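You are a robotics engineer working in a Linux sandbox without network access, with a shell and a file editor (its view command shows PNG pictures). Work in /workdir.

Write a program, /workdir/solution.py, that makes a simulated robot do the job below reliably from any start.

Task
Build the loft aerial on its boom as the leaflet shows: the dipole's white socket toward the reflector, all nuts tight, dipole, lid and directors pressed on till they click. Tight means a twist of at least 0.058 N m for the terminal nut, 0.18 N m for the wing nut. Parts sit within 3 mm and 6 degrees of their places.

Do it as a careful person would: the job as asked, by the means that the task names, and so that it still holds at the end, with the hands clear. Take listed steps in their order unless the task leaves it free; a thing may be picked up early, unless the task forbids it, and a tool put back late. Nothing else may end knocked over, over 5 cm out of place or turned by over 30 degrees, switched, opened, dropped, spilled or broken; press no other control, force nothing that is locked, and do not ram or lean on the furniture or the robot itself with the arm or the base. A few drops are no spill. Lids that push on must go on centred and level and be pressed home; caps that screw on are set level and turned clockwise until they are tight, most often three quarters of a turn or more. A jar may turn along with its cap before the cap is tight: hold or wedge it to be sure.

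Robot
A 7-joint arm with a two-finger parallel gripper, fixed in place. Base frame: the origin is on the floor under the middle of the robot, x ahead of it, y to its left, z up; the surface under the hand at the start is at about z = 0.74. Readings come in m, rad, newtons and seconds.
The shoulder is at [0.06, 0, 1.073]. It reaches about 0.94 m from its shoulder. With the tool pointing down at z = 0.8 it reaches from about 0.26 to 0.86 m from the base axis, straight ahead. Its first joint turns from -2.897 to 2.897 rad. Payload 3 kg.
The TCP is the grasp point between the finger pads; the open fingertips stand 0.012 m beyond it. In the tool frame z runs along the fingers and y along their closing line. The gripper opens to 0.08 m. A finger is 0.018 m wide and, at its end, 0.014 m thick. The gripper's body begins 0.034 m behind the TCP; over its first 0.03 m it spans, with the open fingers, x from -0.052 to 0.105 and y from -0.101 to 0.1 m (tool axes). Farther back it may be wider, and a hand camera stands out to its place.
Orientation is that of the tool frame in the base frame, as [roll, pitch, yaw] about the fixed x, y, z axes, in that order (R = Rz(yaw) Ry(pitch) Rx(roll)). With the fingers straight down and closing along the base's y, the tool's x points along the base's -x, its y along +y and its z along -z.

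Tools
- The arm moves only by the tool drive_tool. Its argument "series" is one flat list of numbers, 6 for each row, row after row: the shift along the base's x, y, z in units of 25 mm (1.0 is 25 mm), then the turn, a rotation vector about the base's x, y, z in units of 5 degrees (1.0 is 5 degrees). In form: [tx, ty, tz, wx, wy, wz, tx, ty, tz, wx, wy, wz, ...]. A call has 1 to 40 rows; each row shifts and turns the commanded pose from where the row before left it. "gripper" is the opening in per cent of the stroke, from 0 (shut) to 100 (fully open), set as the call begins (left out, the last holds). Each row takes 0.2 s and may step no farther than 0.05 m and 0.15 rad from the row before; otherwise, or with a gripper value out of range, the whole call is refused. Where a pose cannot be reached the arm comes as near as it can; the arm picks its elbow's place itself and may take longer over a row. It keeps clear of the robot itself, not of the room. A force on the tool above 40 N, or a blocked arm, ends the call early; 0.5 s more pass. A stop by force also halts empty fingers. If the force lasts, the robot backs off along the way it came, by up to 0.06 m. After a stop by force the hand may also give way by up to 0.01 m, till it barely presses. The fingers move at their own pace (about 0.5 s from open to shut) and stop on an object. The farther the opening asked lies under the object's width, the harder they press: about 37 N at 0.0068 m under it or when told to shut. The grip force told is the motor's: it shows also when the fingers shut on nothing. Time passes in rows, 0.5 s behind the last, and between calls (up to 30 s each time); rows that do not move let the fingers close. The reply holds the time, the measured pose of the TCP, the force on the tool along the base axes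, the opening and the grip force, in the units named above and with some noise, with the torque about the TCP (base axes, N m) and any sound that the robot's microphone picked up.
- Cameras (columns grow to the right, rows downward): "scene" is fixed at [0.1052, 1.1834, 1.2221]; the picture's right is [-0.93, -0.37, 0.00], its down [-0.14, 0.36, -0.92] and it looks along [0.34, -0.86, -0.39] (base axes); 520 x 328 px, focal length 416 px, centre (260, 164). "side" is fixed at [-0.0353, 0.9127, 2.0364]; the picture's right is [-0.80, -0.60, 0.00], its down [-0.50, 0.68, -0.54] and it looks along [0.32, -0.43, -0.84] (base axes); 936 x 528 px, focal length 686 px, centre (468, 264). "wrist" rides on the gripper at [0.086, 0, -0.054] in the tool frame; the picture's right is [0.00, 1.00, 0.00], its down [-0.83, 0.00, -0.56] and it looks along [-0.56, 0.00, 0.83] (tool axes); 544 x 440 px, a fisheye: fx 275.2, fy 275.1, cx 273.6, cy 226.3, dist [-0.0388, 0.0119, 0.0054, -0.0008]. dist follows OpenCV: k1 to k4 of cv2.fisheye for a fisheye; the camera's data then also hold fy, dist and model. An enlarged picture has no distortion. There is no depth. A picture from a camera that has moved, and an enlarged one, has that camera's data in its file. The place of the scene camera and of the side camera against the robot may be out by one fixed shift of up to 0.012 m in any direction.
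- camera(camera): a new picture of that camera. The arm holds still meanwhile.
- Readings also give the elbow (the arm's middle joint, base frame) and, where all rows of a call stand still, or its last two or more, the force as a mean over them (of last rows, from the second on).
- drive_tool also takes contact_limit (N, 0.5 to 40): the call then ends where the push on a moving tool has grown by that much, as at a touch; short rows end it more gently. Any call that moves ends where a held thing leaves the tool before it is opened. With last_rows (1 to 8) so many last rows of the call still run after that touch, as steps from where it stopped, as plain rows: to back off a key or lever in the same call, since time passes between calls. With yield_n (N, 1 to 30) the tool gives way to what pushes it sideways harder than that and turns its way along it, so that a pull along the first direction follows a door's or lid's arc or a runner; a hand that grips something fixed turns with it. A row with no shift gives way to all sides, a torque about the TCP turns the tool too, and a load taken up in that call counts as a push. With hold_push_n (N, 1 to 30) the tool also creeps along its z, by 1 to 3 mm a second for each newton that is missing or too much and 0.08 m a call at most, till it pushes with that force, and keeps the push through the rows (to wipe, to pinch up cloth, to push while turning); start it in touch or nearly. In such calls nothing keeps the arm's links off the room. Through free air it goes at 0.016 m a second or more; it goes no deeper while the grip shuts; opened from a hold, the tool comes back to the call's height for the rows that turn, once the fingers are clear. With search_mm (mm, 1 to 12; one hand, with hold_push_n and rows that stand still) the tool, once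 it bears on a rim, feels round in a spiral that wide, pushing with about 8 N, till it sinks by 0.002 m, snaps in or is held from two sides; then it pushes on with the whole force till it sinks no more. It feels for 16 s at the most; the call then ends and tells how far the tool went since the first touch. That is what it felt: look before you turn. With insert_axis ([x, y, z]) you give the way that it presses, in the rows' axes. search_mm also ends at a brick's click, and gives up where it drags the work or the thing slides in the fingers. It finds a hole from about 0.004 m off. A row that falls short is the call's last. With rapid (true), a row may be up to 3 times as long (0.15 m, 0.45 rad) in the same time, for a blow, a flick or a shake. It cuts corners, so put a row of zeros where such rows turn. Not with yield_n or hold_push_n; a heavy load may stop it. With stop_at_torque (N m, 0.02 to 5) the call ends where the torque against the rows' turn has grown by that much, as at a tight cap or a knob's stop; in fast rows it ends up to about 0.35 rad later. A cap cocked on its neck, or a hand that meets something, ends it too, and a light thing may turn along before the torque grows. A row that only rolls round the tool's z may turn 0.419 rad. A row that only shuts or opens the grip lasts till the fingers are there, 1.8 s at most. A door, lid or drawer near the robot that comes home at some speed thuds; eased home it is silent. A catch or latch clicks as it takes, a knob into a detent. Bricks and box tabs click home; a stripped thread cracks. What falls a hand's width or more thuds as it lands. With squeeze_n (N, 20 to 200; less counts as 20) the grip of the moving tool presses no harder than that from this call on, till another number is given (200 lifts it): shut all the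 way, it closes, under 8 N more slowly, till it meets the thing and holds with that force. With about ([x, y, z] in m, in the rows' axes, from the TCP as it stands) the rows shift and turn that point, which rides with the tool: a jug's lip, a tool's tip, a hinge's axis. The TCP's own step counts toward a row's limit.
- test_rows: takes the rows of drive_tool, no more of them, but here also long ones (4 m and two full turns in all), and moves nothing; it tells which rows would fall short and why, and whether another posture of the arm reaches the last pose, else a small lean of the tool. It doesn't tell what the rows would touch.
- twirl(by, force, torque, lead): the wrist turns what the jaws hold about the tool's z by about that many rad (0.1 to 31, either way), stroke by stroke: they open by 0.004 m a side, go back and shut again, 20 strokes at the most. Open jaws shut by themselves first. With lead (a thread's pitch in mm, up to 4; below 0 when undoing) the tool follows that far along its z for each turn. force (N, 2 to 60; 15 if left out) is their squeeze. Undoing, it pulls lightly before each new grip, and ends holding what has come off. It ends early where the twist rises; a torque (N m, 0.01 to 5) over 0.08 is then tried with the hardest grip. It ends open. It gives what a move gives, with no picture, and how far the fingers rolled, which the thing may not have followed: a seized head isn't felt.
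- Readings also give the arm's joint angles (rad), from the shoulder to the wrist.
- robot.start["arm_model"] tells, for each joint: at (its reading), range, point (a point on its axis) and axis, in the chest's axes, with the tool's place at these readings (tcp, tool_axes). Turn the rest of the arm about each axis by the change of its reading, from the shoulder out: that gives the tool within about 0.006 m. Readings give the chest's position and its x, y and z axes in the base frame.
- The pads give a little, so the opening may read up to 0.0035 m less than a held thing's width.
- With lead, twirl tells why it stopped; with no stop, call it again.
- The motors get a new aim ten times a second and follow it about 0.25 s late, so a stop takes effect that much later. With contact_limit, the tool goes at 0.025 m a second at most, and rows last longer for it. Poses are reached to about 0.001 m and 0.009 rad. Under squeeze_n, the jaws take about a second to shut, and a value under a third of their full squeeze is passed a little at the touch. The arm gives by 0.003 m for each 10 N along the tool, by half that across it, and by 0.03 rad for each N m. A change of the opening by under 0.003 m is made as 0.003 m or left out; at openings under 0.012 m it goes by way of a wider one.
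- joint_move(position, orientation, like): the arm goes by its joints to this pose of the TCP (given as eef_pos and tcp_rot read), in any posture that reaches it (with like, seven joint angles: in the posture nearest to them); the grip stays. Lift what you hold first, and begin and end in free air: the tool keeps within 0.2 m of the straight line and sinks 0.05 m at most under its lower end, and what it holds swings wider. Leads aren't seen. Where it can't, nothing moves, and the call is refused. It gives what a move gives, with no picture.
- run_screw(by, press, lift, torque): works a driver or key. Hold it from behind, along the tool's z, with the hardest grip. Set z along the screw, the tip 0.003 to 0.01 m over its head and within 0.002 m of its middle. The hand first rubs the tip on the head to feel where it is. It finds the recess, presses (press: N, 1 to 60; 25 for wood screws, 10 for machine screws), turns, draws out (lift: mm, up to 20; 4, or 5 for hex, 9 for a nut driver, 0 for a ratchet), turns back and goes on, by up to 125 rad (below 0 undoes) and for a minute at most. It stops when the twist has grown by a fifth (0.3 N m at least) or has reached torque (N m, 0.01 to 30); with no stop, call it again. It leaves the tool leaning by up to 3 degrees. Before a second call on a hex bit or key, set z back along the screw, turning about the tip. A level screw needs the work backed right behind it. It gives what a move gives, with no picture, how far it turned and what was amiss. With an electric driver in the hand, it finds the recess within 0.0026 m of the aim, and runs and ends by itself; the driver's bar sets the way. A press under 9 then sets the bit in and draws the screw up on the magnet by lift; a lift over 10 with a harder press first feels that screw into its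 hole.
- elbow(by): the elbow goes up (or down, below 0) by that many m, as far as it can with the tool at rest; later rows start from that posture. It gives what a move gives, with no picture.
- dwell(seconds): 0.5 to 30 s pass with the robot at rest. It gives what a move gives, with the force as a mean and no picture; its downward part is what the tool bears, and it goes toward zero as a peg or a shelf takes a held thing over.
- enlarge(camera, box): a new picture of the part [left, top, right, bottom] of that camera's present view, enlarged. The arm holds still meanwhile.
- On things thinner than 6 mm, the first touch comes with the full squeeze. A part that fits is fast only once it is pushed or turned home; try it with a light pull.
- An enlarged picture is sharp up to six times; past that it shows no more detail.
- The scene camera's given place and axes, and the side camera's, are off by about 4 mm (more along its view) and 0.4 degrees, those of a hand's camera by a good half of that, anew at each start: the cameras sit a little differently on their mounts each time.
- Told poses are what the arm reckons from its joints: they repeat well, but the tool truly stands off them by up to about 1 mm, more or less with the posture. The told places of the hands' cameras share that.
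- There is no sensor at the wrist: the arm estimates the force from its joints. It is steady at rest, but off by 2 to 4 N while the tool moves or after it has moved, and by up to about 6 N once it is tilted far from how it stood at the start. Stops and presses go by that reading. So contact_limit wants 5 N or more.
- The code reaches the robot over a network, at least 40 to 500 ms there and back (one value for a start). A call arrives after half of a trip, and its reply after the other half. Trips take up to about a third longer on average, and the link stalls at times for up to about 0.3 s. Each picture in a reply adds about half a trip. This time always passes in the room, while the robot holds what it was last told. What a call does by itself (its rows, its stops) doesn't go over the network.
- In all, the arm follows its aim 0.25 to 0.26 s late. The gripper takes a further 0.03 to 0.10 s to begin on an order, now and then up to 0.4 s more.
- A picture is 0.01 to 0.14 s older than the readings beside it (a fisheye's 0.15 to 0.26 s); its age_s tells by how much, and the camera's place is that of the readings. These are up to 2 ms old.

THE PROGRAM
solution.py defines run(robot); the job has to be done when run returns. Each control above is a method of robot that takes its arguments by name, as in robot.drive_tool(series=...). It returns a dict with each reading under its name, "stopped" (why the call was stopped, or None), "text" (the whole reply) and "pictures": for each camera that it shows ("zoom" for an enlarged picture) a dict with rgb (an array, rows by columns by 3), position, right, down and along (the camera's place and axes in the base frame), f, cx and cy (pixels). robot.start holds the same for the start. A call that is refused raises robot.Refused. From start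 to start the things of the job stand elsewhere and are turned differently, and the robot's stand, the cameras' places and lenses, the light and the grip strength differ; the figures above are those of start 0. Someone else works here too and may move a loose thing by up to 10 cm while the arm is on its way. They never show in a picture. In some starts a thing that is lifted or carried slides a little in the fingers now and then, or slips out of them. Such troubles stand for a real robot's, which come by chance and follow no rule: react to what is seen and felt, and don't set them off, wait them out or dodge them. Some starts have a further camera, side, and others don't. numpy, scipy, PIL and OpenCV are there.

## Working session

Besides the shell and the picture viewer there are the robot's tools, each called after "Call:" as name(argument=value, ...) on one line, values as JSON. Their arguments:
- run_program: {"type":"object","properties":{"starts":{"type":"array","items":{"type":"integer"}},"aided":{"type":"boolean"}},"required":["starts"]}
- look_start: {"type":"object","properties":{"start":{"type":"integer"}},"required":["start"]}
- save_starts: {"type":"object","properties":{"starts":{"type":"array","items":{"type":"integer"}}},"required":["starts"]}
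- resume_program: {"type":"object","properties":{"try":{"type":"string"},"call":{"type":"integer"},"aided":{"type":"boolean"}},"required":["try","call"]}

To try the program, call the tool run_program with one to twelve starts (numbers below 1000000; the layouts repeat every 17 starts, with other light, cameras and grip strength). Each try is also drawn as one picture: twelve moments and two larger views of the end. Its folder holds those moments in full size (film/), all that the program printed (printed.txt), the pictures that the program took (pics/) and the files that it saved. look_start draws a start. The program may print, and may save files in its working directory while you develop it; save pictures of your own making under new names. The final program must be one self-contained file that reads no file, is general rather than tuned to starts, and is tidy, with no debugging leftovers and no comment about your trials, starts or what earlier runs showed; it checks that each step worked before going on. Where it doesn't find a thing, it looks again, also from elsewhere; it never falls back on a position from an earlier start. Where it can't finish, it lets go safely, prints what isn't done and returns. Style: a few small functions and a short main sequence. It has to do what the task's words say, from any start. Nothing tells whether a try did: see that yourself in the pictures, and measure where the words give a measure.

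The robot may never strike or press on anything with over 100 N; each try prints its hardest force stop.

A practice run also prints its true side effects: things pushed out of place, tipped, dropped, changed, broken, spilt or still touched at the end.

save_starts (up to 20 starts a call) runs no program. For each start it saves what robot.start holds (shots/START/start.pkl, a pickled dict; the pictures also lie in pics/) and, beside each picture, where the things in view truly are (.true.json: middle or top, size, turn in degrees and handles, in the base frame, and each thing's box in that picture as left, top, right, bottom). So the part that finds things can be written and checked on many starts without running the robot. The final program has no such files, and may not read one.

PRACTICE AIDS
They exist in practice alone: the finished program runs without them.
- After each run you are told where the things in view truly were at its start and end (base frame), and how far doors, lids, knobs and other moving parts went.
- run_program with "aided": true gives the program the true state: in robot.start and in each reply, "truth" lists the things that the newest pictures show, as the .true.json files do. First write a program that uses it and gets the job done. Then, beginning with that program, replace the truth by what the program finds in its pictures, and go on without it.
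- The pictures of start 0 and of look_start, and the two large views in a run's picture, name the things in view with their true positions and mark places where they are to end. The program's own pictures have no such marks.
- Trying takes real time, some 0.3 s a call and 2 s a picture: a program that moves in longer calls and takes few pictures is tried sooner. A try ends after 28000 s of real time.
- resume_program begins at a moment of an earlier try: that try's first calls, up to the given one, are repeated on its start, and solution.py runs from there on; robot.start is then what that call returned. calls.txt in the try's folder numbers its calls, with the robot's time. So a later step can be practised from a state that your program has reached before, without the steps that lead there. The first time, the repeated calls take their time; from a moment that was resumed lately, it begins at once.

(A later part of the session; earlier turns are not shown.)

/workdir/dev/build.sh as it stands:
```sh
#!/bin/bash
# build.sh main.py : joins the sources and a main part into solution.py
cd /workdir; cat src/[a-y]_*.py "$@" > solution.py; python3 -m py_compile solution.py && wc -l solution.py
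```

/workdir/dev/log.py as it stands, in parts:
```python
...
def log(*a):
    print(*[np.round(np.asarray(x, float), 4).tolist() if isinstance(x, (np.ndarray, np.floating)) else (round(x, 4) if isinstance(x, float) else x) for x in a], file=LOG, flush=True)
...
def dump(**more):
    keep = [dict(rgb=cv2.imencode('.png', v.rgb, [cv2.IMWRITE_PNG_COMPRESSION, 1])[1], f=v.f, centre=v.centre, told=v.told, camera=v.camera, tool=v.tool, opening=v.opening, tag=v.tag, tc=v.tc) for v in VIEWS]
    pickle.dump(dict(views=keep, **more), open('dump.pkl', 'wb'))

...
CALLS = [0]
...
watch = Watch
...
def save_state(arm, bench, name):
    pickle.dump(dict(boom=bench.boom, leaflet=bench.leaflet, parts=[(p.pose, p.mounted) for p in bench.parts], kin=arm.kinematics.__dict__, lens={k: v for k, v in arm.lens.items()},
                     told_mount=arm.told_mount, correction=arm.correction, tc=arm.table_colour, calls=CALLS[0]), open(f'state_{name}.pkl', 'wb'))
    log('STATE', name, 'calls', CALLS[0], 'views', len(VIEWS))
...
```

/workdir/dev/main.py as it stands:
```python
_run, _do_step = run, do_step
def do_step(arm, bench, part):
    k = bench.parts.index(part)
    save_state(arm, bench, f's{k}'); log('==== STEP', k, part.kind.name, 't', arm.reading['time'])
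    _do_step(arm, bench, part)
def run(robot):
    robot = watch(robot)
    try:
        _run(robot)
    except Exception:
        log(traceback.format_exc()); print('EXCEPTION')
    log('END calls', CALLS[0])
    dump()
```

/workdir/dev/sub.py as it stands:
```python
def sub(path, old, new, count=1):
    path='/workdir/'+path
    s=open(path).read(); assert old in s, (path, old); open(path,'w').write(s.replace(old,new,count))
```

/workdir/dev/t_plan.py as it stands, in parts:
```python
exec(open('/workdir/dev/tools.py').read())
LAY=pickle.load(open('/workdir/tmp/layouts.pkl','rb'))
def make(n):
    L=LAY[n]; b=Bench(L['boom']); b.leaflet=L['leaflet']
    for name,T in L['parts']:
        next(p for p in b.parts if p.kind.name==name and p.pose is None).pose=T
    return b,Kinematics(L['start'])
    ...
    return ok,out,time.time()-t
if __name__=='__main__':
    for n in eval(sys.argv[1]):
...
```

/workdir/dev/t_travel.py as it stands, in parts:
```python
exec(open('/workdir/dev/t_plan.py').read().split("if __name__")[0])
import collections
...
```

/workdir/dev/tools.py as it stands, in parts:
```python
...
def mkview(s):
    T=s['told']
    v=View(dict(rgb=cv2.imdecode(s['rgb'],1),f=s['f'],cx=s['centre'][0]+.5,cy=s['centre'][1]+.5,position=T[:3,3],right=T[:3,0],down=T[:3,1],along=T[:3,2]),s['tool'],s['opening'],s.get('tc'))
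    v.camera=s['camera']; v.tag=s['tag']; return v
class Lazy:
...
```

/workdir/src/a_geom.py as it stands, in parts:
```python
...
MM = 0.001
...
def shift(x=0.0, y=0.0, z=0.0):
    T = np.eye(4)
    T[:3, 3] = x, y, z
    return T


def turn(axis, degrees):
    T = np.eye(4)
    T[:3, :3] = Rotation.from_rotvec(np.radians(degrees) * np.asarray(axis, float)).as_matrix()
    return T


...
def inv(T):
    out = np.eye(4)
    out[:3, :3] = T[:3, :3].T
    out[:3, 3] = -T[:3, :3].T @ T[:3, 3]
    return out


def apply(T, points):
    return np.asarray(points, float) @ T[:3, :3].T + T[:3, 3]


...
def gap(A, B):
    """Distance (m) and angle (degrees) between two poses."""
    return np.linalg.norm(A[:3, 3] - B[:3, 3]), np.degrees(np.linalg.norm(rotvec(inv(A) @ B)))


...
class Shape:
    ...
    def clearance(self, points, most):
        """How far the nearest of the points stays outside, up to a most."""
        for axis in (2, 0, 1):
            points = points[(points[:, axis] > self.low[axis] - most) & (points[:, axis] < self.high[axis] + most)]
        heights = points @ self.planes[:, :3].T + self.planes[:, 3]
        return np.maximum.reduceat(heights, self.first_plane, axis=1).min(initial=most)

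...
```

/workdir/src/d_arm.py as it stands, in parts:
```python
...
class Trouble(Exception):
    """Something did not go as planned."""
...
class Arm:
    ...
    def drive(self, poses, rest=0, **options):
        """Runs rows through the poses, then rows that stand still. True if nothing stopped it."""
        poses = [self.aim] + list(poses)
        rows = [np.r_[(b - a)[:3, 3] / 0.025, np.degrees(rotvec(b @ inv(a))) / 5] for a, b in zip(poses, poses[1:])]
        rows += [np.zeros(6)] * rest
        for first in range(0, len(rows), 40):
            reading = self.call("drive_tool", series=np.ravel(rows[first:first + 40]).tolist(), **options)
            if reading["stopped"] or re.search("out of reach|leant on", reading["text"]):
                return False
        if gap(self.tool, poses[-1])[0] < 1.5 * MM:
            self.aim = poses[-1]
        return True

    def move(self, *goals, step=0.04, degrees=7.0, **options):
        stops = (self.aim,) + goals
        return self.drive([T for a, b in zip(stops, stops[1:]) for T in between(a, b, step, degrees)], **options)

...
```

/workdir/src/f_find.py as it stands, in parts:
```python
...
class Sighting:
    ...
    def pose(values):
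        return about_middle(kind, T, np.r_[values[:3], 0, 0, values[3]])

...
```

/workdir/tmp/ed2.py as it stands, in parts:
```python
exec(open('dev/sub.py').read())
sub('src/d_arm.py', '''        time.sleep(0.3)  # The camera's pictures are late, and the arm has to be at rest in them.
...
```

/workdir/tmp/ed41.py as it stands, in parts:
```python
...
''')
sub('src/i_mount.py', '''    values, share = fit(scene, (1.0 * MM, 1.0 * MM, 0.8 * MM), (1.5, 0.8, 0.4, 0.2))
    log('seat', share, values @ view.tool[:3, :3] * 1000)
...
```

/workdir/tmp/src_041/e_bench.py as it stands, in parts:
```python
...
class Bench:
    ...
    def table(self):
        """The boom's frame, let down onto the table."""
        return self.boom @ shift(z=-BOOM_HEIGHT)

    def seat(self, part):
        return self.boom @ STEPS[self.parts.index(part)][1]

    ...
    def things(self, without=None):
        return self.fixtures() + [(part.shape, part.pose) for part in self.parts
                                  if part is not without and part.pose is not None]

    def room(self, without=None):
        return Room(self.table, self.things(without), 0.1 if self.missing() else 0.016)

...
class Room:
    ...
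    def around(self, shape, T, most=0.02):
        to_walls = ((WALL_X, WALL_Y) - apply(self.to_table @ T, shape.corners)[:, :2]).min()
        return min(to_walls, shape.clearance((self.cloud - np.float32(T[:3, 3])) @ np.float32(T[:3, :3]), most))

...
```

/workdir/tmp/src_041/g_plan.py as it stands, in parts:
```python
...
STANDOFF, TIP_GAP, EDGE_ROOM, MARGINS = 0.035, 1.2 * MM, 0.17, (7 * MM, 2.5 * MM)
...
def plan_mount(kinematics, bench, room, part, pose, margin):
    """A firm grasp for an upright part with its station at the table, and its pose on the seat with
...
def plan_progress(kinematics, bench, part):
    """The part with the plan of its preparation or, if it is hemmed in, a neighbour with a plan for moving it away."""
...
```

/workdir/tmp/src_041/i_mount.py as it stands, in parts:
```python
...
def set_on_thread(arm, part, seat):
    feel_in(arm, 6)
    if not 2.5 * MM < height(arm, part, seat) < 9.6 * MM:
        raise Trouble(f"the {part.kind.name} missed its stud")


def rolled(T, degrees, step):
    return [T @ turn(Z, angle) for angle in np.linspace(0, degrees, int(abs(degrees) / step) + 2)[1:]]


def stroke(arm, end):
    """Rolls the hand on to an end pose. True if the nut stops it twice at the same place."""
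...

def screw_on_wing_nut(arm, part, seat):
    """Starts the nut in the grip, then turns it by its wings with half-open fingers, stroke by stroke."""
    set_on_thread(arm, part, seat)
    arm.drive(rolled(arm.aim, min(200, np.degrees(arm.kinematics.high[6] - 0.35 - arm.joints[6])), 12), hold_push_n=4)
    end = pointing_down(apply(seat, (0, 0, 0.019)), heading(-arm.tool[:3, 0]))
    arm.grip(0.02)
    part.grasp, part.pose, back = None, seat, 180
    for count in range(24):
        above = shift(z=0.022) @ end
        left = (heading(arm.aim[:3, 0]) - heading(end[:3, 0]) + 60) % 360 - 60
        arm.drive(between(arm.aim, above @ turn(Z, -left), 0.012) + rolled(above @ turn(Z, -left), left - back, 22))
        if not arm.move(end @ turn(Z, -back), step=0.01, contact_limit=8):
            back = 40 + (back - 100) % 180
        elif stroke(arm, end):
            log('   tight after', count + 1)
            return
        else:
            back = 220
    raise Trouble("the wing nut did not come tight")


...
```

```bash
cd /workdir && cat > tmp/ed3.py <<'EOF'
exec(open('dev/sub.py').read())
sub('src/i_mount.py', '''def screw_on_wing_nut(arm, part, seat):
    """Starts the nut in the grip, then turns it by its wings with half-open fingers, stroke by stroke."""
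    set_on_thread(arm, part, seat)
    arm.drive(rolled(arm.aim, min(200, np.degrees(arm.kinematics.high[6] - 0.35 - arm.joints[6])), 12), hold_push_n=4)
    end =''', '''def start_thread(arm, part, seat):
    """Gives a nut about half a turn in the grip, and makes sure by a light pull that it has caught."""
    set_on_thread(arm, part, seat)
    axis, degrees = shift(*inv(part.grasp.tool)[:2, 3]), np.degrees(arm.kinematics.high[6] - 0.35 - arm.joints[6])
    arm.drive([T @ inv(axis) for T in rolled(arm.aim @ axis, min(200, degrees), 8)], hold_push_n=4)
    started = arm.aim
    arm.move(shift(z=1.5 * MM) @ started)
    if arm.move(shift(z=0.008) @ arm.aim, step=0.001, contact_limit=7):
        raise Trouble(f"the {part.kind.name} did not catch the thread")
    arm.move(started)


def screw_on_wing_nut(arm, part, seat):
    """Starts the nut, then turns it by its wings with half-open fingers, stroke by stroke."""
    start_thread(arm, part, seat)
    end =''')
sub('dev/tools.py', "s['tool'],s['opening'],s.get('tc'))\n    v.camera=s['camera'];", "s['tool'],s['camera'],s['opening'],s.get('tc'))\n    v.told=T;")
EOF
python3 tmp/ed3.py; cat dev/tools.py | head -12; ls dev | tr '\n' ' '; cat dev/t_wn.py | head -40
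```

```text
import sys,pickle,glob,json,time
sys.path.insert(0,'/workdir/dev')
from mont import mont
for _f in sorted(glob.glob('/workdir/src/[a-y]_*.py')): exec(compile(open(_f).read(),_f,'exec'))
np.set_printoptions(precision=4,suppress=True,linewidth=160)
def toolpose(p,r):
    T=shift(*p); T[:3,:3]=Rotation.from_euler('xyz',r).as_matrix(); return T
def load(run):
    S=pickle.load(open(f'/workdir/runs/{run}/shots.pkl','rb'))
    V=[]
    for s in S:
        v=View(s['pic'],toolpose(s['pos'],s['rot']),s.get('w',0.08)); v.tag=s['tag']; v.truth=s.get('truth'); V.append(v)
base.py brief.sh build.sh cal0.py cal1.py cal2.py cal3.py cal4.py cal5.py cal6.py cal7.py calls.sh col.py e1.py e10.py e11.py e2.py e3.py e4.py e5.py e6.py e7.py e8.py e9.py final.sh fing0.py fing1.py fing2.py inject.py inject2.py leaf.py log.py main.py mech.py mkposes.py mont.py ortho.py p_lash.py recal.py shapefit.py show.sh st_drop.py st_turn.py state.py sub.py t_boom.py t_cal.py t_close.py t_dist.py t_ik.py t_loc.py t_p2.py t_p3.py t_p4.py t_plan.py t_r2.py t_rest.py t_so.py t_space.py t_survey.py t_travel.py t_under.py t_why.py t_wn.py tools.py tri.py v1.py exec(open('/workdir/dev/state.py').read())
import re,os
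def cases():
    if os.path.exists('tmp/wn.pkl'): return pickle.load(open('tmp/wn.pkl','rb'))
    out=[]
    for d in sorted(glob.glob('runs/03[6-9]_*')+glob.glob('runs/040_*')):
        try: L=open(d+'/log.txt').read().split('\n')
        except: continue
        for i,l in enumerate(L):
            if not l.startswith('in hand') or 'wing' not in l or float(l.split()[5])<0.5: continue
            ih=[np.array(eval(x)) for x in re.findall(r'\[[^\]\[]*\]',l)[:3]]
            raw=undump(d[5:])['views'].raw; S=pickle.load(open(d+'/state_s1.pkl','rb'))
            so=next(x for x in L[i::-1] if x.startswith('standoff'))
            roll=next(x for x in L[i:] if "'hold_push_n': 4" in x)
            out.append(dict(run=d[-3:],view=raw[int(l.split()[2])],so=raw[int(so.split()[1])],ih=ih,S=S,lines=[so]+L[L.index(so):i+14]))
    pickle.dump(out,open('tmp/wn.pkl','wb')); return out
C=cases()
def setup(c):
    b=Bench(c['S']['boom']); b.leaflet=c['S']['leaflet']; b.parts[0].pose=b.seat(b.parts[0]); b.parts[0].mounted=True
    p=b.parts[1]; h=WING_NUT.holds[0]
    p.grasp=Grasp(h,pointing_down(h.point,0),0,0.007)
    return b,p,mkview(c['view'])
if __name__=='__main__' and len(sys.argv)>1:
    ims=[];tags=[]
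    for c in C[int(sys.argv[1])::7][:6]:
        b,p,v=setup(c); held,share=in_hand(v,p,b.things(p))
        T0=v.tool@inv(p.grasp.tool); T=v.tool@inv(held); k=3
        x,y=(v.project(apply(T0,WING_NUT.middle))*k).astype(int)
        for TT in (T0,T):
            im=draw(v,[(p.shape,TT,v.hand())],k,0.55); ims.append(im[max(0,y-230):y+230,x-230:x+230]); tags.append(c['run']+' %s'%((inv(held)@p.grasp.tool)[:3,3]*1000).round(1))
    mont(ims,4,340,tags=tags)
```

```bash
cd /workdir && cat > dev/t_hard.py <<'EOF'
exec(open('/workdir/dev/t_plan.py').read().replace("if __name__=='__main__':","if 0:"))
def case(n):
    """A part dropped or moved near the boom at its step."""
    rng=np.random.default_rng(n); b,kin=make(n%17); k=int(rng.choice(14,p=np.array([1,3,2,2,1,1,2,1,1,1,1,1,1,1])/20))
    for p in b.parts[:k]: p.pose=b.seat(p); p.mounted=True
    p=b.parts[k]; sx=apply(inv(b.boom),b.seat(p)[:3,3])[0]
    for _ in range(2000):
        rest=p.kind.rests[rng.integers(len(p.kind.rests)) if rng.random()<0.4 else rng.integers(min(p.kind.usual,len(p.kind.rests)))]
        T=b.table@shift(sx+rng.normal(0,0.07),rng.normal(0,0.055))@turn(Z,rng.uniform(0,360))@rest
        if b.room(p).around(p.shape,T)>0.001 and min(s.clearance(apply(inv(P)@T,p.shape.cloud),0.01) for s,P in b.things(p))>0.001: p.pose=T; return b,kin,p
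if __name__=='__main__':
    for n in eval(sys.argv[1]):
        b,kin,p=case(n); t=time.time()
        m=next(filter(None,(plan_mount(kin,b,b.room(p),p,p.pose,mg) for mg in MARGINS)),None)
        o,r=(p,m) if m else plan_progress(kin,b,p)
        print(n,'ok' if r else 'FAIL','other' if o is not p else '',p.kind.name,apply(inv(b.table),p.middle)[:2].round(3),'up %.2f'%p.pose[2,2],round(time.time()-t),flush=True)
EOF
(OMP_NUM_THREADS=1 timeout 2400 python3 dev/t_hard.py "range(200)" > tmp/hard0.txt 2>&1 &) 
cat > dev/short.py <<'EOF'
_run, _do_step = run, do_step
class Enough(Exception): pass
def do_step(arm, bench, part):
    k = bench.parts.index(part)
    if k >= UPTO: raise Enough
    save_state(arm, bench, f's{k}'); log('==== STEP', k, part.kind.name, 't', arm.reading['time'])
    _do_step(arm, bench, part)
def run(robot):
    robot = watch(robot)
    try:
        _run(robot)
    except Enough: pass
    except Exception:
        log(traceback.format_exc()); print('EXCEPTION')
    log('END calls', CALLS[0])
    dump()
EOF
echo "UPTO = 3" > tmp/upto.py; bash dev/build.sh dev/log.py tmp/upto.py dev/short.py
```

```text
2112 solution.py
```

Call:
run_program(starts=[297,273,282,289], aided=true)

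```text
start 297: the program ran to its end; ended at 859 s after 420 calls; force stops 0; side effects: none; picture: runs/046_start297/film.png
truly, at the start (base frame, m): matching board middle [0.323, 0.602, 0.747], turned 74.0 degrees; reflector screen middle [-0.023, 0.831, 0.785], turned 154.0 degrees; long director middle [0.614, 0.141, 0.75], turned 165.0 degrees; long director middle [0.824, 0.354, 0.75], turned 115.0 degrees; medium director middle [0.456, 0.088, 0.75], turned 54.0 degrees; medium director middle [0.256, 0.446, 0.75], turned 9.0 degrees; short director middle [0.514, 0.221, 0.75], turned 139.0 degrees; short director middle [0.554, 0.384, 0.75], turned 151.0 degrees; short director middle [0.36, 0.283, 0.75], turned -155.0 degrees; folded dipole middle [0.051, 0.724, 0.758], turned 141.0 degrees; terminal nut middle [0.084, 0.506, 0.747], turned -14.0 degrees; terminal nut middle [0.488, 0.264, 0.747], turned 113.0 degrees; junction lid middle [0.214, 0.713, 0.755], turned 43.0 degrees; wing nut middle [0.093, 0.583, 0.747], turned -84.0 degrees
truly, at the end (base frame, m): matching board middle [0.676, 0.28, 0.747], turned 114.0 degrees; reflector screen middle [0.171, 0.635, 0.825], turned -45.0 degrees; long director middle [0.614, 0.141, 0.75], turned 165.0 degrees; long director middle [0.824, 0.354, 0.75], turned 115.0 degrees; medium director middle [0.456, 0.088, 0.75], turned 54.0 degrees; medium director middle [0.688, 0.352, 0.75], turned 129.0 degrees; short director middle [0.514, 0.221, 0.75], turned 139.0 degrees; short director middle [0.554, 0.384, 0.75], turned 151.0 degrees; short director middle [0.36, 0.283, 0.75], turned -155.0 degrees; folded dipole middle [0.232, 0.574, 0.826], turned -45.0 degrees; terminal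 nut middle [0.704, 0.165, 0.749], turned -14.0 degrees; terminal nut middle [0.561, 0.195, 0.747], turned 133.0 degrees; junction lid middle [0.491, 0.491, 0.755], turned 2.0 degrees; wing nut middle [0.18, 0.626, 0.832], turned 85.0 degrees; aerial leaflet middle [0.55, 0.681, 0.873], turned -39.0 degrees

start 273: the program ran to its end; ended at 738 s after 380 calls; force stops 0; side effects: none; picture: runs/046_start273/film.png
truly, at the start (base frame, m): matching board middle [0.354, 0.51, 0.747], turned -43.0 degrees; reflector screen middle [0.107, 0.833, 0.785], turned 136.0 degrees; long director middle [0.54, 0.386, 0.75], turned 156.0 degrees; long director middle [0.695, 0.307, 0.754], turned 51.0 degrees; medium director middle [0.559, 0.245, 0.75], turned -46.0 degrees; medium director middle [0.702, 0.45, 0.75], turned -142.0 degrees; short director middle [0.468, 0.114, 0.754], turned 60.0 degrees; short director middle [0.63, 0.173, 0.75], turned 62.0 degrees; short director middle [0.296, 0.388, 0.75], turned -90.0 degrees; folded dipole middle [0.166, 0.715, 0.758], turned 126.0 degrees; terminal nut middle [0.378, 0.212, 0.747], turned -96.0 degrees; terminal nut middle [0.289, 0.267, 0.747], turned 10.0 degrees; junction lid middle [0.29, 0.61, 0.755], turned -176.0 degrees; wing nut middle [0.101, 0.451, 0.747], turned 52.0 degrees
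truly, at the end (base frame, m): matching board middle [0.648, 0.081, 0.747], turned -43.0 degrees; reflector screen middle [0.171, 0.635, 0.825], turned -46.0 degrees; long director middle [0.577, 0.407, 0.75], turned 117.0 degrees; long director middle [0.695, 0.307, 0.754], turned 51.0 degrees; medium director middle [0.559, 0.245, 0.75], turned -46.0 degrees; medium director middle [0.702, 0.45, 0.75], turned -142.0 degrees; short director middle [0.468, 0.114, 0.754], turned 60.0 degrees; short director middle [0.63, 0.173, 0.75], turned 62.0 degrees; short director middle [-0.031, 0.59, 0.754], turned -130.0 degrees; folded dipole middle [0.232, 0.574, 0.826], turned -45.0 degrees; terminal nut middle [0.378, 0.212, 0.747], turned -96.0 degrees; terminal nut middle [0.289, 0.267, 0.747], turned 10.0 degrees; junction lid middle [-0.074, 0.709, 0.755], turned -168.0 degrees; wing nut middle [0.18, 0.626, 0.832], turned 84.0 degrees; aerial leaflet middle [0.524, 0.722, 0.873], turned -45.0 degrees
Starting again: the reflector is not where it was.

start 282: the program ran to its end; ended at 902 s after 444 calls; force stops 0; side effects: none; picture: runs/046_start282/film.png
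truly, at the start (base frame, m): matching board middle [0.398, 0.57, 0.747], turned -17.0 degrees; reflector screen middle [-0.06, 0.82, 0.785], turned 115.0 degrees; long director middle [0.505, 0.169, 0.754], turned 25.0 degrees; long director middle [0.753, 0.383, 0.75], turned 149.0 degrees; medium director middle [0.452, 0.026, 0.75], turned -123.0 degrees; medium director middle [0.499, 0.282, 0.754], turned 46.0 degrees; short director middle [0.45, 0.464, 0.75], turned -40.0 degrees; short director middle [0.592, 0.265, 0.754], turned 43.0 degrees; short director middle [0.278, 0.253, 0.75], turned 102.0 degrees; folded dipole middle [0.052, 0.691, 0.758], turned 122.0 degrees; terminal nut middle [0.332, 0.145, 0.747], turned 129.0 degrees; terminal nut middle [0.291, 0.39, 0.747], turned 115.0 degrees; junction lid middle [0.266, 0.604, 0.755], turned 129.0 degrees; wing nut middle [0.248, 0.438, 0.747], turned 111.0 degrees
truly, at the end (base frame, m): matching board middle [0.398, 0.57, 0.747], turned -17.0 degrees; reflector screen middle [0.1, 0.635, 0.825], turned -45.0 degrees; long director middle [0.505, 0.169, 0.754], turned 25.0 degrees; long director middle [0.753, 0.383, 0.75], turned 149.0 degrees; medium director middle [0.452, 0.026, 0.75], turned -123.0 degrees; medium director middle [0.499, 0.282, 0.754], turned 46.0 degrees; short director middle [0.45, 0.464, 0.75], turned -40.0 degrees; short director middle [0.592, 0.265, 0.754], turned 43.0 degrees; short director middle [0.278, 0.253, 0.75], turned 102.0 degrees; folded dipole middle [0.161, 0.574, 0.826], turned -45.0 degrees; terminal nut middle [0.535, 0.435, 0.749], turned -167.0 degrees; terminal nut middle [0.634, 0.336, 0.747], turned -165.0 degrees; junction lid middle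 [0.62, 0.124, 0.755], turned 108.0 degrees; wing nut middle [0.109, 0.626, 0.832], turned -93.0 degrees; aerial leaflet middle [0.51, 0.684, 0.873], turned -43.0 degrees
Starting again: the wing nut did not come up with the hand.

start 289: the program ran to its end; ended at 1285 s after 629 calls; force stops 0; side effects: none; picture: runs/046_start289/film.png
truly, at the start (base frame, m): matching board middle [0.544, 0.032, 0.747], turned -45.0 degrees; reflector screen middle [0.462, 0.713, 0.785], turned -107.0 degrees; long director middle [0.391, -0.052, 0.75], turned -16.0 degrees; long director middle [0.733, 0.018, 0.75], turned -90.0 degrees; medium director middle [0.249, -0.042, 0.75], turned 173.0 degrees; medium director middle [0.459, -0.124, 0.754], turned 1.0 degrees; short director middle [0.302, -0.142, 0.754], turned -3.0 degrees; short director middle [0.607, -0.085, 0.754], turned -7.0 degrees; short director middle [0.317, 0.117, 0.75], turned 36.0 degrees; folded dipole middle [0.399, 0.481, 0.758], turned -28.0 degrees; terminal nut middle [0.5, 0.134, 0.747], turned 5.0 degrees; terminal nut middle [0.459, 0.262, 0.747], turned 123.0 degrees; junction lid middle [0.312, 0.272, 0.755], turned -29.0 degrees; wing nut middle [0.534, 0.407, 0.747], turned -113.0 degrees
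truly, at the end (base frame, m): matching board middle [0.544, 0.032, 0.747], turned -45.0 degrees; reflector screen middle [0.42, 0.478, 0.825], turned -90.0 degrees; long director middle [0.382, -0.11, 0.75], turned 7.0 degrees; long director middle [0.733, 0.018, 0.75], turned -90.0 degrees; medium director middle [0.525, -0.07, 0.75], turned -140.0 degrees; medium director middle [0.459, -0.124, 0.754], turned 1.0 degrees; short director middle [0.302, -0.142, 0.754], turned -3.0 degrees; short director middle [0.607, -0.085, 0.754], turned -7.0 degrees; short director middle [0.265, 0.312, 0.75], turned -164.0 degrees; folded dipole middle [0.42, 0.392, 0.826], turned -90.0 degrees; terminal nut middle [0.5, 0.134, 0.747], turned 5.0 degrees; terminal nut middle [0.52, -0.146, 0.747], turned 50.0 degrees; junction lid middle [0.267, 0.669, 0.755], turned -28.0 degrees; wing nut middle [0.42, 0.465, 0.832], turned 35.0 degrees; aerial leaflet middle [0.687, 0.34, 0.873], turned -95.0 degrees
Starting again: the lid is not where it was.
Starting again: a move fell short (stopped in row 29: the held thing left the tool).
Starting again: a move fell short (stopped in row 22: the held thing left the tool).
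```

```bash
cd /workdir && for s in 297 273 282 289; do echo == $s; grep -A7 -E "^seat" runs/046_start$s/log.txt | awk '/^seat/{n++} n==2' | head -0; grep -B2 -A6 "'hold_push_n': 4" runs/046_start$s/log.txt | sed -E "s/'series'/s/; s/drive_tool//; s/p \[([^]]*)\]/p[\1]/" | cut -c1-230; grep -E "where|^seat|tight after" runs/046_start$s/log.txt | cut -c1-100; done; wc -l tmp/hard0.txt; grep FAIL tmp/hard0.txt
```

```text
== 297
   > 609.8  {s: 5, 'hold_push_n': 6, 'search_mm': 3} p[0.1818, 0.6247, 0.8451] F [0.2, -1.3, 1.0] Tz 0.04 w 0.0128 34.0 stopped in row 5: it sank and bears again, or is held from two sides; the commanded pose is now the measured o
   where [-0.8122, 0.2577, 8.4054]
   > 614.4  {s: 20, 'hold_push_n': 4} p[0.1796, 0.626, 0.8446] F [1.3, 1.1, 1.3] Tz -0.02 w 0.0128 34.0  
   > 615.2  {s: 1} p[0.1796, 0.626, 0.8446] F [1.5, 0.8, -1.6] Tz -0.01 w 0.0128 34.1  
   > 616.8  {s: 9, 'contact_limit': 7} p[0.1796, 0.626, 0.8446] F [1.4, -1.2, -0.3] Tz 0.0 w 0.0128 33.3 stopped in row 5: the force on the tool changed by as much as was asked; the commanded pose now lies on the row's line, as fa
   > 617.6  {s: 1} p[0.1796, 0.626, 0.8446] F [1.5, -0.1, -1.4] Tz 0.0 w 0.0128 33.3  
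   > 619.2  {s: 4, 'gripper': 25.0} p[0.1798, 0.6265, 0.8453] F [2.0, 0.6, 1.1] Tz -0.07 w 0.0198 0.2  
   > 622.1  {s: 11} p[0.1814, 0.6253, 0.8635] F [0.2, 0.5, 2.1] Tz -0.06 w 0.0198 0.1  
   > 623.6  {s: 3, 'contact_limit': 8} p[0.1816, 0.6255, 0.8413] F [1.1, 0.8, 1.8] Tz -0.02 w 0.0198 0.0  
seat 0.9091 [-0.7388, 0.5894, -0.8519]
   where [0.1274, -0.3023, 40.5008]
   where [-0.6478, -0.1619, 1.2887]
seated 38 reflector 0.8667 [-0.3044, -0.6062, 1.6982] [-0.0074, -0.5552, 0.131] [true d [0.5, 0.2, 0
seat 0.8868 [0.1394, 0.2533, -1.5701]
   where [-0.8122, 0.2577, 8.4054]
   tight after 12
seated 44 wing nut 0.7565 [0.3708, 1.8986, 1.0415] [-0.2979, -0.6268, -5.4731] [true d [1.3, -0.7, -
seat 0.873 [-0.471, -0.0484, -0.2855]
   where [-1.3412, 0.0137, 2.57]
   where [-1.3674, -0.1682, 1.3718]
seated 48 dipole 0.8796 [-1.0644, 0.8183, 1.3912] [-0.1138, -0.4128, -0.1036] [true d [0.8, -0.3, 0.
== 273
   > 496.2  {s: 5, 'hold_push_n': 6, 'search_mm': 3} p[0.1806, 0.6257, 0.845] F [0.2, 2.9, -0.9] Tz 0.07 w 0.0127 32.9 stopped in row 5: it sank and bears again, or is held from two sides; the commanded pose is now the measured on
   where [-0.4022, 0.0246, 8.0996]
   > 500.7  {s: 20, 'hold_push_n': 4} p[0.18, 0.6259, 0.8442] F [-3.8, -1.3, 7.9] Tz 0.24 w 0.0127 33.1  
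   > 501.5  {s: 1} p[0.18, 0.6259, 0.8442] F [-2.3, -0.3, 3.9] Tz 0.2 w 0.0127 33.2  
   > 503.1  {s: 9, 'contact_limit': 7} p[0.18, 0.6259, 0.8442] F [-2.4, -1.0, 3.0] Tz 0.23 w 0.0127 33.5 stopped in row 5: the force on the tool changed by as much as was asked; the commanded pose now lies on the row's line, as fa
   > 503.8  {s: 1} p[0.1801, 0.6259, 0.8443] F [-1.9, -0.2, 0.6] Tz 0.18 w 0.0127 33.7  
   > 505.2  {s: 4, 'gripper': 25.0} p[0.1812, 0.6254, 0.8454] F [-0.7, 0.1, 2.1] Tz 0.15 w 0.0198 0.1  
   > 507.9  {s: 11} p[0.1817, 0.6256, 0.8639] F [-1.7, 0.1, -0.2] Tz -0.18 w 0.0198 0.0  
   > 509.4  {s: 3, 'contact_limit': 8} p[0.181, 0.6259, 0.8421] F [-0.8, 0.6, 0.7] Tz -0.1 w 0.0198 0.1  
TROUBLE the reflector is not where it was
seat 0.9779 [-0.4162, -0.4233, -0.1838]
   where [0.213, -0.3671, 40.8137]
   where [0.1423, -0.4378, 40.8137]
   where [-0.1047, 0.8125, 1.613]
   where [-0.1047, 0.8125, 1.613]
   where [-0.1754, 0.7418, 1.613]
seated 36 reflector 0.9462 [0.5637, 0.3881, 1.4022] [-0.4504, 0.1958, -0.4643] [true d [0.1, 0.5, 0.
seat 0.8222 [-0.3652, 0.1942, -1.2635]
   where [-0.4022, 0.0246, 8.0996]
   tight after 12
seated 42 wing nut 0.7629 [0.3877, 1.3078, 1.0186] [-0.3363, -0.4747, -1.1898] [true d [1.0, -0.3, -
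seat 0.8743 [-0.5748, 0.2271, -0.3121]
   where [-1.2885, 0.0016, 1.5344]
seated 46 dipole 0.9641 [-0.6529, 0.4267, 1.5835] [-0.0669, -0.3144, -0.0991] [true d [0.5, 0.1, 0.4
== 282
   > 635.8  {s: 5, 'hold_push_n': 6, 'search_mm': 3} p[0.1096, 0.6253, 0.8448] F [-1.1, 0.6, 1.1] Tz 0.28 w 0.0129 35.0 stopped in row 5: it sank and bears again, or is held from two sides; the commanded pose is now the measured o
   where [-0.2435, -0.1846, 8.4572]
   > 640.2  {s: 19, 'hold_push_n': 4} p[0.1087, 0.6259, 0.8442] F [-2.7, 3.8, 5.7] Tz 0.28 w 0.0129 34.3  
   > 641.0  {s: 1} p[0.1087, 0.6259, 0.8442] F [-3.0, 2.3, 2.5] Tz 0.29 w 0.0129 35.3  
   > 642.2  {s: 9, 'contact_limit': 7} p[0.1087, 0.6259, 0.8442] F [-3.1, 2.4, 2.2] Tz 0.28 w 0.0129 35.0 stopped in row 3: the force on the tool changed by as much as was asked; the commanded pose now lies on the row's line, as f
   > 643.0  {s: 1} p[0.1087, 0.6259, 0.8442] F [-2.5, 6.5, -0.9] Tz 0.29 w 0.0129 35.3  
   > 644.9  {s: 4, 'gripper': 25.0} p[0.1086, 0.6259, 0.8442] F [-0.9, 0.4, 1.3] Tz 0.31 w 0.0199 0.1  
   > 647.8  {s: 11} p[0.1107, 0.6248, 0.8636] F [-0.2, 0.8, 0.9] Tz 0.11 w 0.0199 0.0  
   > 649.2  {s: 3, 'contact_limit': 8} p[0.1106, 0.6249, 0.8418] F [0.2, 0.5, 0.8] Tz 0.22 w 0.0199 0.1  
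seat 0.9574 [-0.4044, -0.0853, -0.4887]
   where [-0.0603, -0.4662, 14.8612]
   where [-0.4107, 0.0989, 1.5489]
seated 39 reflector 0.9384 [-0.1625, 0.8573, 1.6992] [-0.2842, 0.3689, -0.5545] [true d [0.6, 0.2, 0
seat 0.8383 [-0.6547, 0.4362, -1.2385]
   where [-0.2435, -0.1846, 8.4572]
   tight after 12
seated 45 wing nut 0.7732 [-0.0464, 1.5844, 0.7162] [-0.3468, -0.6077, -0.2236] [true d [1.5, -0.6, 
seat 0.8702 [-1.0799, 0.6433, -0.3006]
   where [-1.5613, -0.0262, 2.2619]
   where [-1.3852, 0.1721, 1.1649]
seated 49 dipole 0.8871 [-1.1658, 0.6495, 1.2] [-0.208, -0.463, -0.205] [true d [1.0, -0.1, 0.4] til
== 289
   > 1003.5  {s: 5, 'hold_push_n': 6, 'search_mm': 3} p[0.4199, 0.464, 0.8445] F [0.1, 1.1, 1.5] Tz 0.04 w 0.0128 44.0 stopped in row 5: it sank and bears again, or is held from two sides; the commanded pose is now the measured on
   where [-0.2305, 0.2128, 7.8493]
   > 1007.6  {s: 17, 'hold_push_n': 4} p[0.4191, 0.4656, 0.8441] F [-1.8, 2.5, 3.3] Tz -0.09 w 0.0126 43.7  
   > 1008.5  {s: 1} p[0.4191, 0.4656, 0.8441] F [-1.1, 0.9, 1.6] Tz -0.13 w 0.0126 44.2  
   > 1010.2  {s: 9, 'contact_limit': 7} p[0.4191, 0.4656, 0.8442] F [-1.3, 0.2, 0.4] Tz -0.11 w 0.0126 44.0 stopped in row 5: the force on the tool changed by as much as was asked; the commanded pose now lies on the row's line, as
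   > 1011.1  {s: 1} p[0.4191, 0.4656, 0.8442] F [-2.2, 2.6, 0.5] Tz -0.12 w 0.0126 43.8  
   > 1012.6  {s: 4, 'gripper': 25.0} p[0.4194, 0.4652, 0.8447] F [-0.9, 0.0, 0.0] Tz -0.21 w 0.0196 0.0  
   > 1015.5  {s: 11} p[0.42, 0.4648, 0.8635] F [-0.8, 0.3, -0.9] Tz -0.01 w 0.0196 0.1  
   > 1017.1  {s: 3, 'contact_limit': 8} p[0.4202, 0.4642, 0.8413] F [-0.7, 1.3, 0.8] Tz -0.02 w 0.0196 0.0  
TROUBLE the lid is not where it was
seat 0.9215 [-0.574, 0.5621, -0.5128]
   where [-0.272, -0.1225, 14.1732]
   where [-0.5348, -0.2223, 1.1171]
seated 45 reflector 0.9252 [-0.5187, 0.0108, 1.7187] [-0.4919, -0.2477, -0.0235] [true d [-0.1, 0.4,
seat 0.8502 [-0.1719, 0.1695, -1.5256]
   where [-0.2305, 0.2128, 7.8493]
   tight after 12
seated 67 wing nut 0.7812 [1.2558, 0.7752, 1.2532] [-0.4395, -0.0364, -3.8515] [true d [-0.0, -0.5, 
seat 0.8803 [-0.5304, -0.1229, -1.2405]
   where [0.4833, 0.2958, 1.3365]
seated 71 dipole 0.9122 [-0.1863, 0.0843, 1.531] [-0.1678, -0.1526, -0.038] [true d [-0.0, -0.4, 0.4
9 tmp/hard0.txt
```

```bash
cd /workdir && cat > tmp/ed4.py <<'EOF'
exec(open('dev/sub.py').read())
sub('src/i_mount.py', '''    arm.move(shift(z=1.5 * MM) @ started)
    if arm.move(shift(z=0.008) @ arm.aim, step=0.001, contact_limit=7):
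''', '''    arm.move(shift(z=0.008) @ started, step=0.001, contact_limit=9)
    if gap(arm.tool, started)[0] > 3 * MM:
''')
EOF
python3 tmp/ed4.py; cat tmp/hard0.txt; ps aux | grep -v grep | grep python | head
```

```text
Traceback (most recent call last):
  File "/workdir/dev/t_hard.py", line 13, in <module>
    b,kin,p=case(n); t=time.time()
            ~~~~^^^
  File "/workdir/dev/t_hard.py", line 4, in case
    rng=np.random.default_rng(n); b,kin=make(n%17); k=int(rng.choice(14,p=np.array([1,3,2,2,1,1,2,1,1,1,1,1,1,1])/20))
                                                          ~~~~~~~~~~^^^^^^^^^^^^^^^^^^^^^^^^^^^^^^^^^^^^^^^^^^^^^^^^^
  File "numpy/random/_generator.pyx", line 894, in numpy.random._generator.Generator.choice
ValueError: Probabilities do not sum to 1. See Notes section of docstring for more information.
```

```bash
cd /workdir && sed -i 's#1,1,1,1,1,1,1\])/20#1,1,1,1,1,1,1])/19#' dev/t_hard.py && (OMP_NUM_THREADS=1 timeout 500 python3 dev/t_hard.py "range(0,240,2)" > tmp/hard0.txt 2>&1 & OMP_NUM_THREADS=1 timeout 500 python3 dev/t_hard.py "range(1,240,2)" > tmp/hard1.txt 2>&1; wait); cat tmp/hard[01].txt | wc -l; cat tmp/hard[01].txt | grep -E "FAIL|other|Error" | sort -k3
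```

```text
204
108 FAIL  blue director [0.257 0.037] up 1.00 6
223 FAIL  blue director [0.31  0.043] up 0.00 4
92 FAIL  lid [ 0.125 -0.011] up 0.00 3
175 FAIL  lid [ 0.167 -0.022] up 1.00 3
138 FAIL  lid [-0.016 -0.059] up 1.00 2
225 FAIL  lid [-0.033 -0.051] up 1.00 2
63 FAIL  lid [-0.036 -0.005] up 1.00 3
7 FAIL  lid [0.084 0.074] up 1.00 3
45 FAIL  lid [0.089 0.046] up 1.00 3
231 FAIL  lid [0.09  0.032] up 1.00 3
145 FAIL  lid [0.108 0.053] up 0.00 3
61 FAIL  matching board [-0.045  0.036] up 1.00 2
22 FAIL  matching board [0.036 0.08 ] up -1.00 3
15 FAIL  red director [0.124 0.022] up 1.00 7
39 FAIL  terminal nut [ 0.019 -0.064] up 0.00 2
1 FAIL  terminal nut [-0.011  0.05 ] up 1.00 5
165 FAIL  terminal nut [0.026 0.068] up 0.00 2
221 FAIL  terminal nut [0.05  0.055] up 1.00 2
68 FAIL  terminal nut [0.081 0.073] up 1.00 2
130 FAIL  terminal nut [0.095 0.003] up -1.00 2
14 FAIL  yellow director [ 0.085 -0.019] up 1.00 6
181 FAIL  yellow director [ 0.094 -0.009] up 0.00 5
104 FAIL  yellow director [ 0.27  -0.016] up 1.00 4
77 FAIL  yellow director [0.127 0.036] up 0.00 5
124 FAIL  yellow director [0.157 0.045] up 0.00 5
146 FAIL  yellow director [0.205 0.037] up -1.00 5
9 ok other blue director [0.238 0.03 ] up 1.00 7
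118 ok other blue director [0.25 0.02] up 1.00 6
28 ok other blue director [0.303 0.016] up 0.00 7
197 ok other blue director [0.306 0.038] up 0.00 5
91 ok other dipole [ 0.11  -0.025] up 1.00 185
12 ok other dipole [ 0.126 -0.019] up -0.93 88
185 ok other dipole [ 0.14  -0.007] up 1.00 18
71 ok other dipole [-0.015  0.001] up 1.00 20
30 ok other dipole [0.014 0.076] up 1.00 5
86 ok other lid [ 0.131 -0.044] up 1.00 3
69 ok other lid [ 0.148 -0.03 ] up 1.00 3
59 ok other lid [ 0.215 -0.001] up 1.00 3
16 ok other lid [0.153 0.057] up 1.00 5
89 ok other lid [0.155 0.016] up 1.00 4
6 ok other lid [0.185 0.016] up 1.00 3
19 ok other matching board [ 0.109 -0.034] up 1.00 5
70 ok other matching board [ 0.143 -0.024] up 1.00 4
60 ok other matching board [ 0.202 -0.01 ] up 1.00 4
8 ok other matching board [-0.015 -0.019] up 1.00 5
67 ok other matching board [0.054 0.079] up -0.60 5
143 ok other matching board [0.07  0.088] up 1.00 5
78 ok other matching board [0.083 0.04 ] up 1.00 5
35 ok other matching board [0.161 0.04 ] up 1.00 7
90 ok other matching board [0.164 0.036] up -0.60 3
105 ok other red director [ 0.136 -0.013] up 0.00 6
123 ok other red director [ 0.178 -0.017] up 1.00 8
166 ok other red director [0.162 0.016] up 1.00 8
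213 ok other red director [0.174 0.005] up 1.00 10
84 ok other red director [0.182 0.057] up 0.00 6
99 ok other terminal nut [ 0.038 -0.058] up 0.00 2
161 ok other terminal nut [ 0.061 -0.064] up 1.00 2
193 ok other terminal nut [ 0.087 -0.026] up 0.00 2
189 ok other terminal nut [ 0.173 -0.029] up 1.00 2
237 ok other terminal nut [0.057 0.076] up -1.00 4
177 ok other terminal nut [0.073 0.048] up 1.00 4
38 ok other terminal nut [0.09  0.015] up 0.00 3
73 ok other terminal nut [0.101 0.019] up 1.00 3
211 ok other terminal nut [0.106 0.033] up -1.00 4
81 ok other terminal nut [0.115 0.068] up 0.00 3
169 ok other terminal nut [0.154 0.014] up 1.00 5
235 ok other terminal nut [0.196 0.008] up 1.00 2
112 ok other wing nut [ 0.015 -0.052] up 0.00 3
25 ok other wing nut [ 0.067 -0.014] up 1.00 2
132 ok other wing nut [-0.012  0.062] up 1.00 2
36 ok other wing nut [-0.017  0.062] up 0.00 2
164 ok other wing nut [-0.031  0.115] up 0.00 2
127 ok other wing nut [-0.034 -0.094] up 0.00 1
88 ok other wing nut [-0.036  0.083] up 0.00 1
11 ok other wing nut [-0.036 -0.016] up 0.00 2
167 ok other wing nut [-0.038  0.048] up 0.00 1
3 ok other wing nut [-0.04  -0.025] up 1.00 2
111 ok other wing nut [-0.046  0.009] up 0.00 2
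162 ok other wing nut [-0.09   0.006] up 0.00 2
171 ok other wing nut [0.018 0.078] up 0.00 2
149 ok other wing nut [0.059 0.052] up 0.00 1
173 ok other wing nut [0.069 0.012] up 0.00 2
21 ok other yellow director [ 0.164 -0.012] up 0.00 6
122 ok other yellow director [ 0.278 -0.036] up 1.00 5
203 ok other yellow director [0.097 0.039] up 0.00 5
50 ok other yellow director [0.143 0.092] up 0.00 6
```

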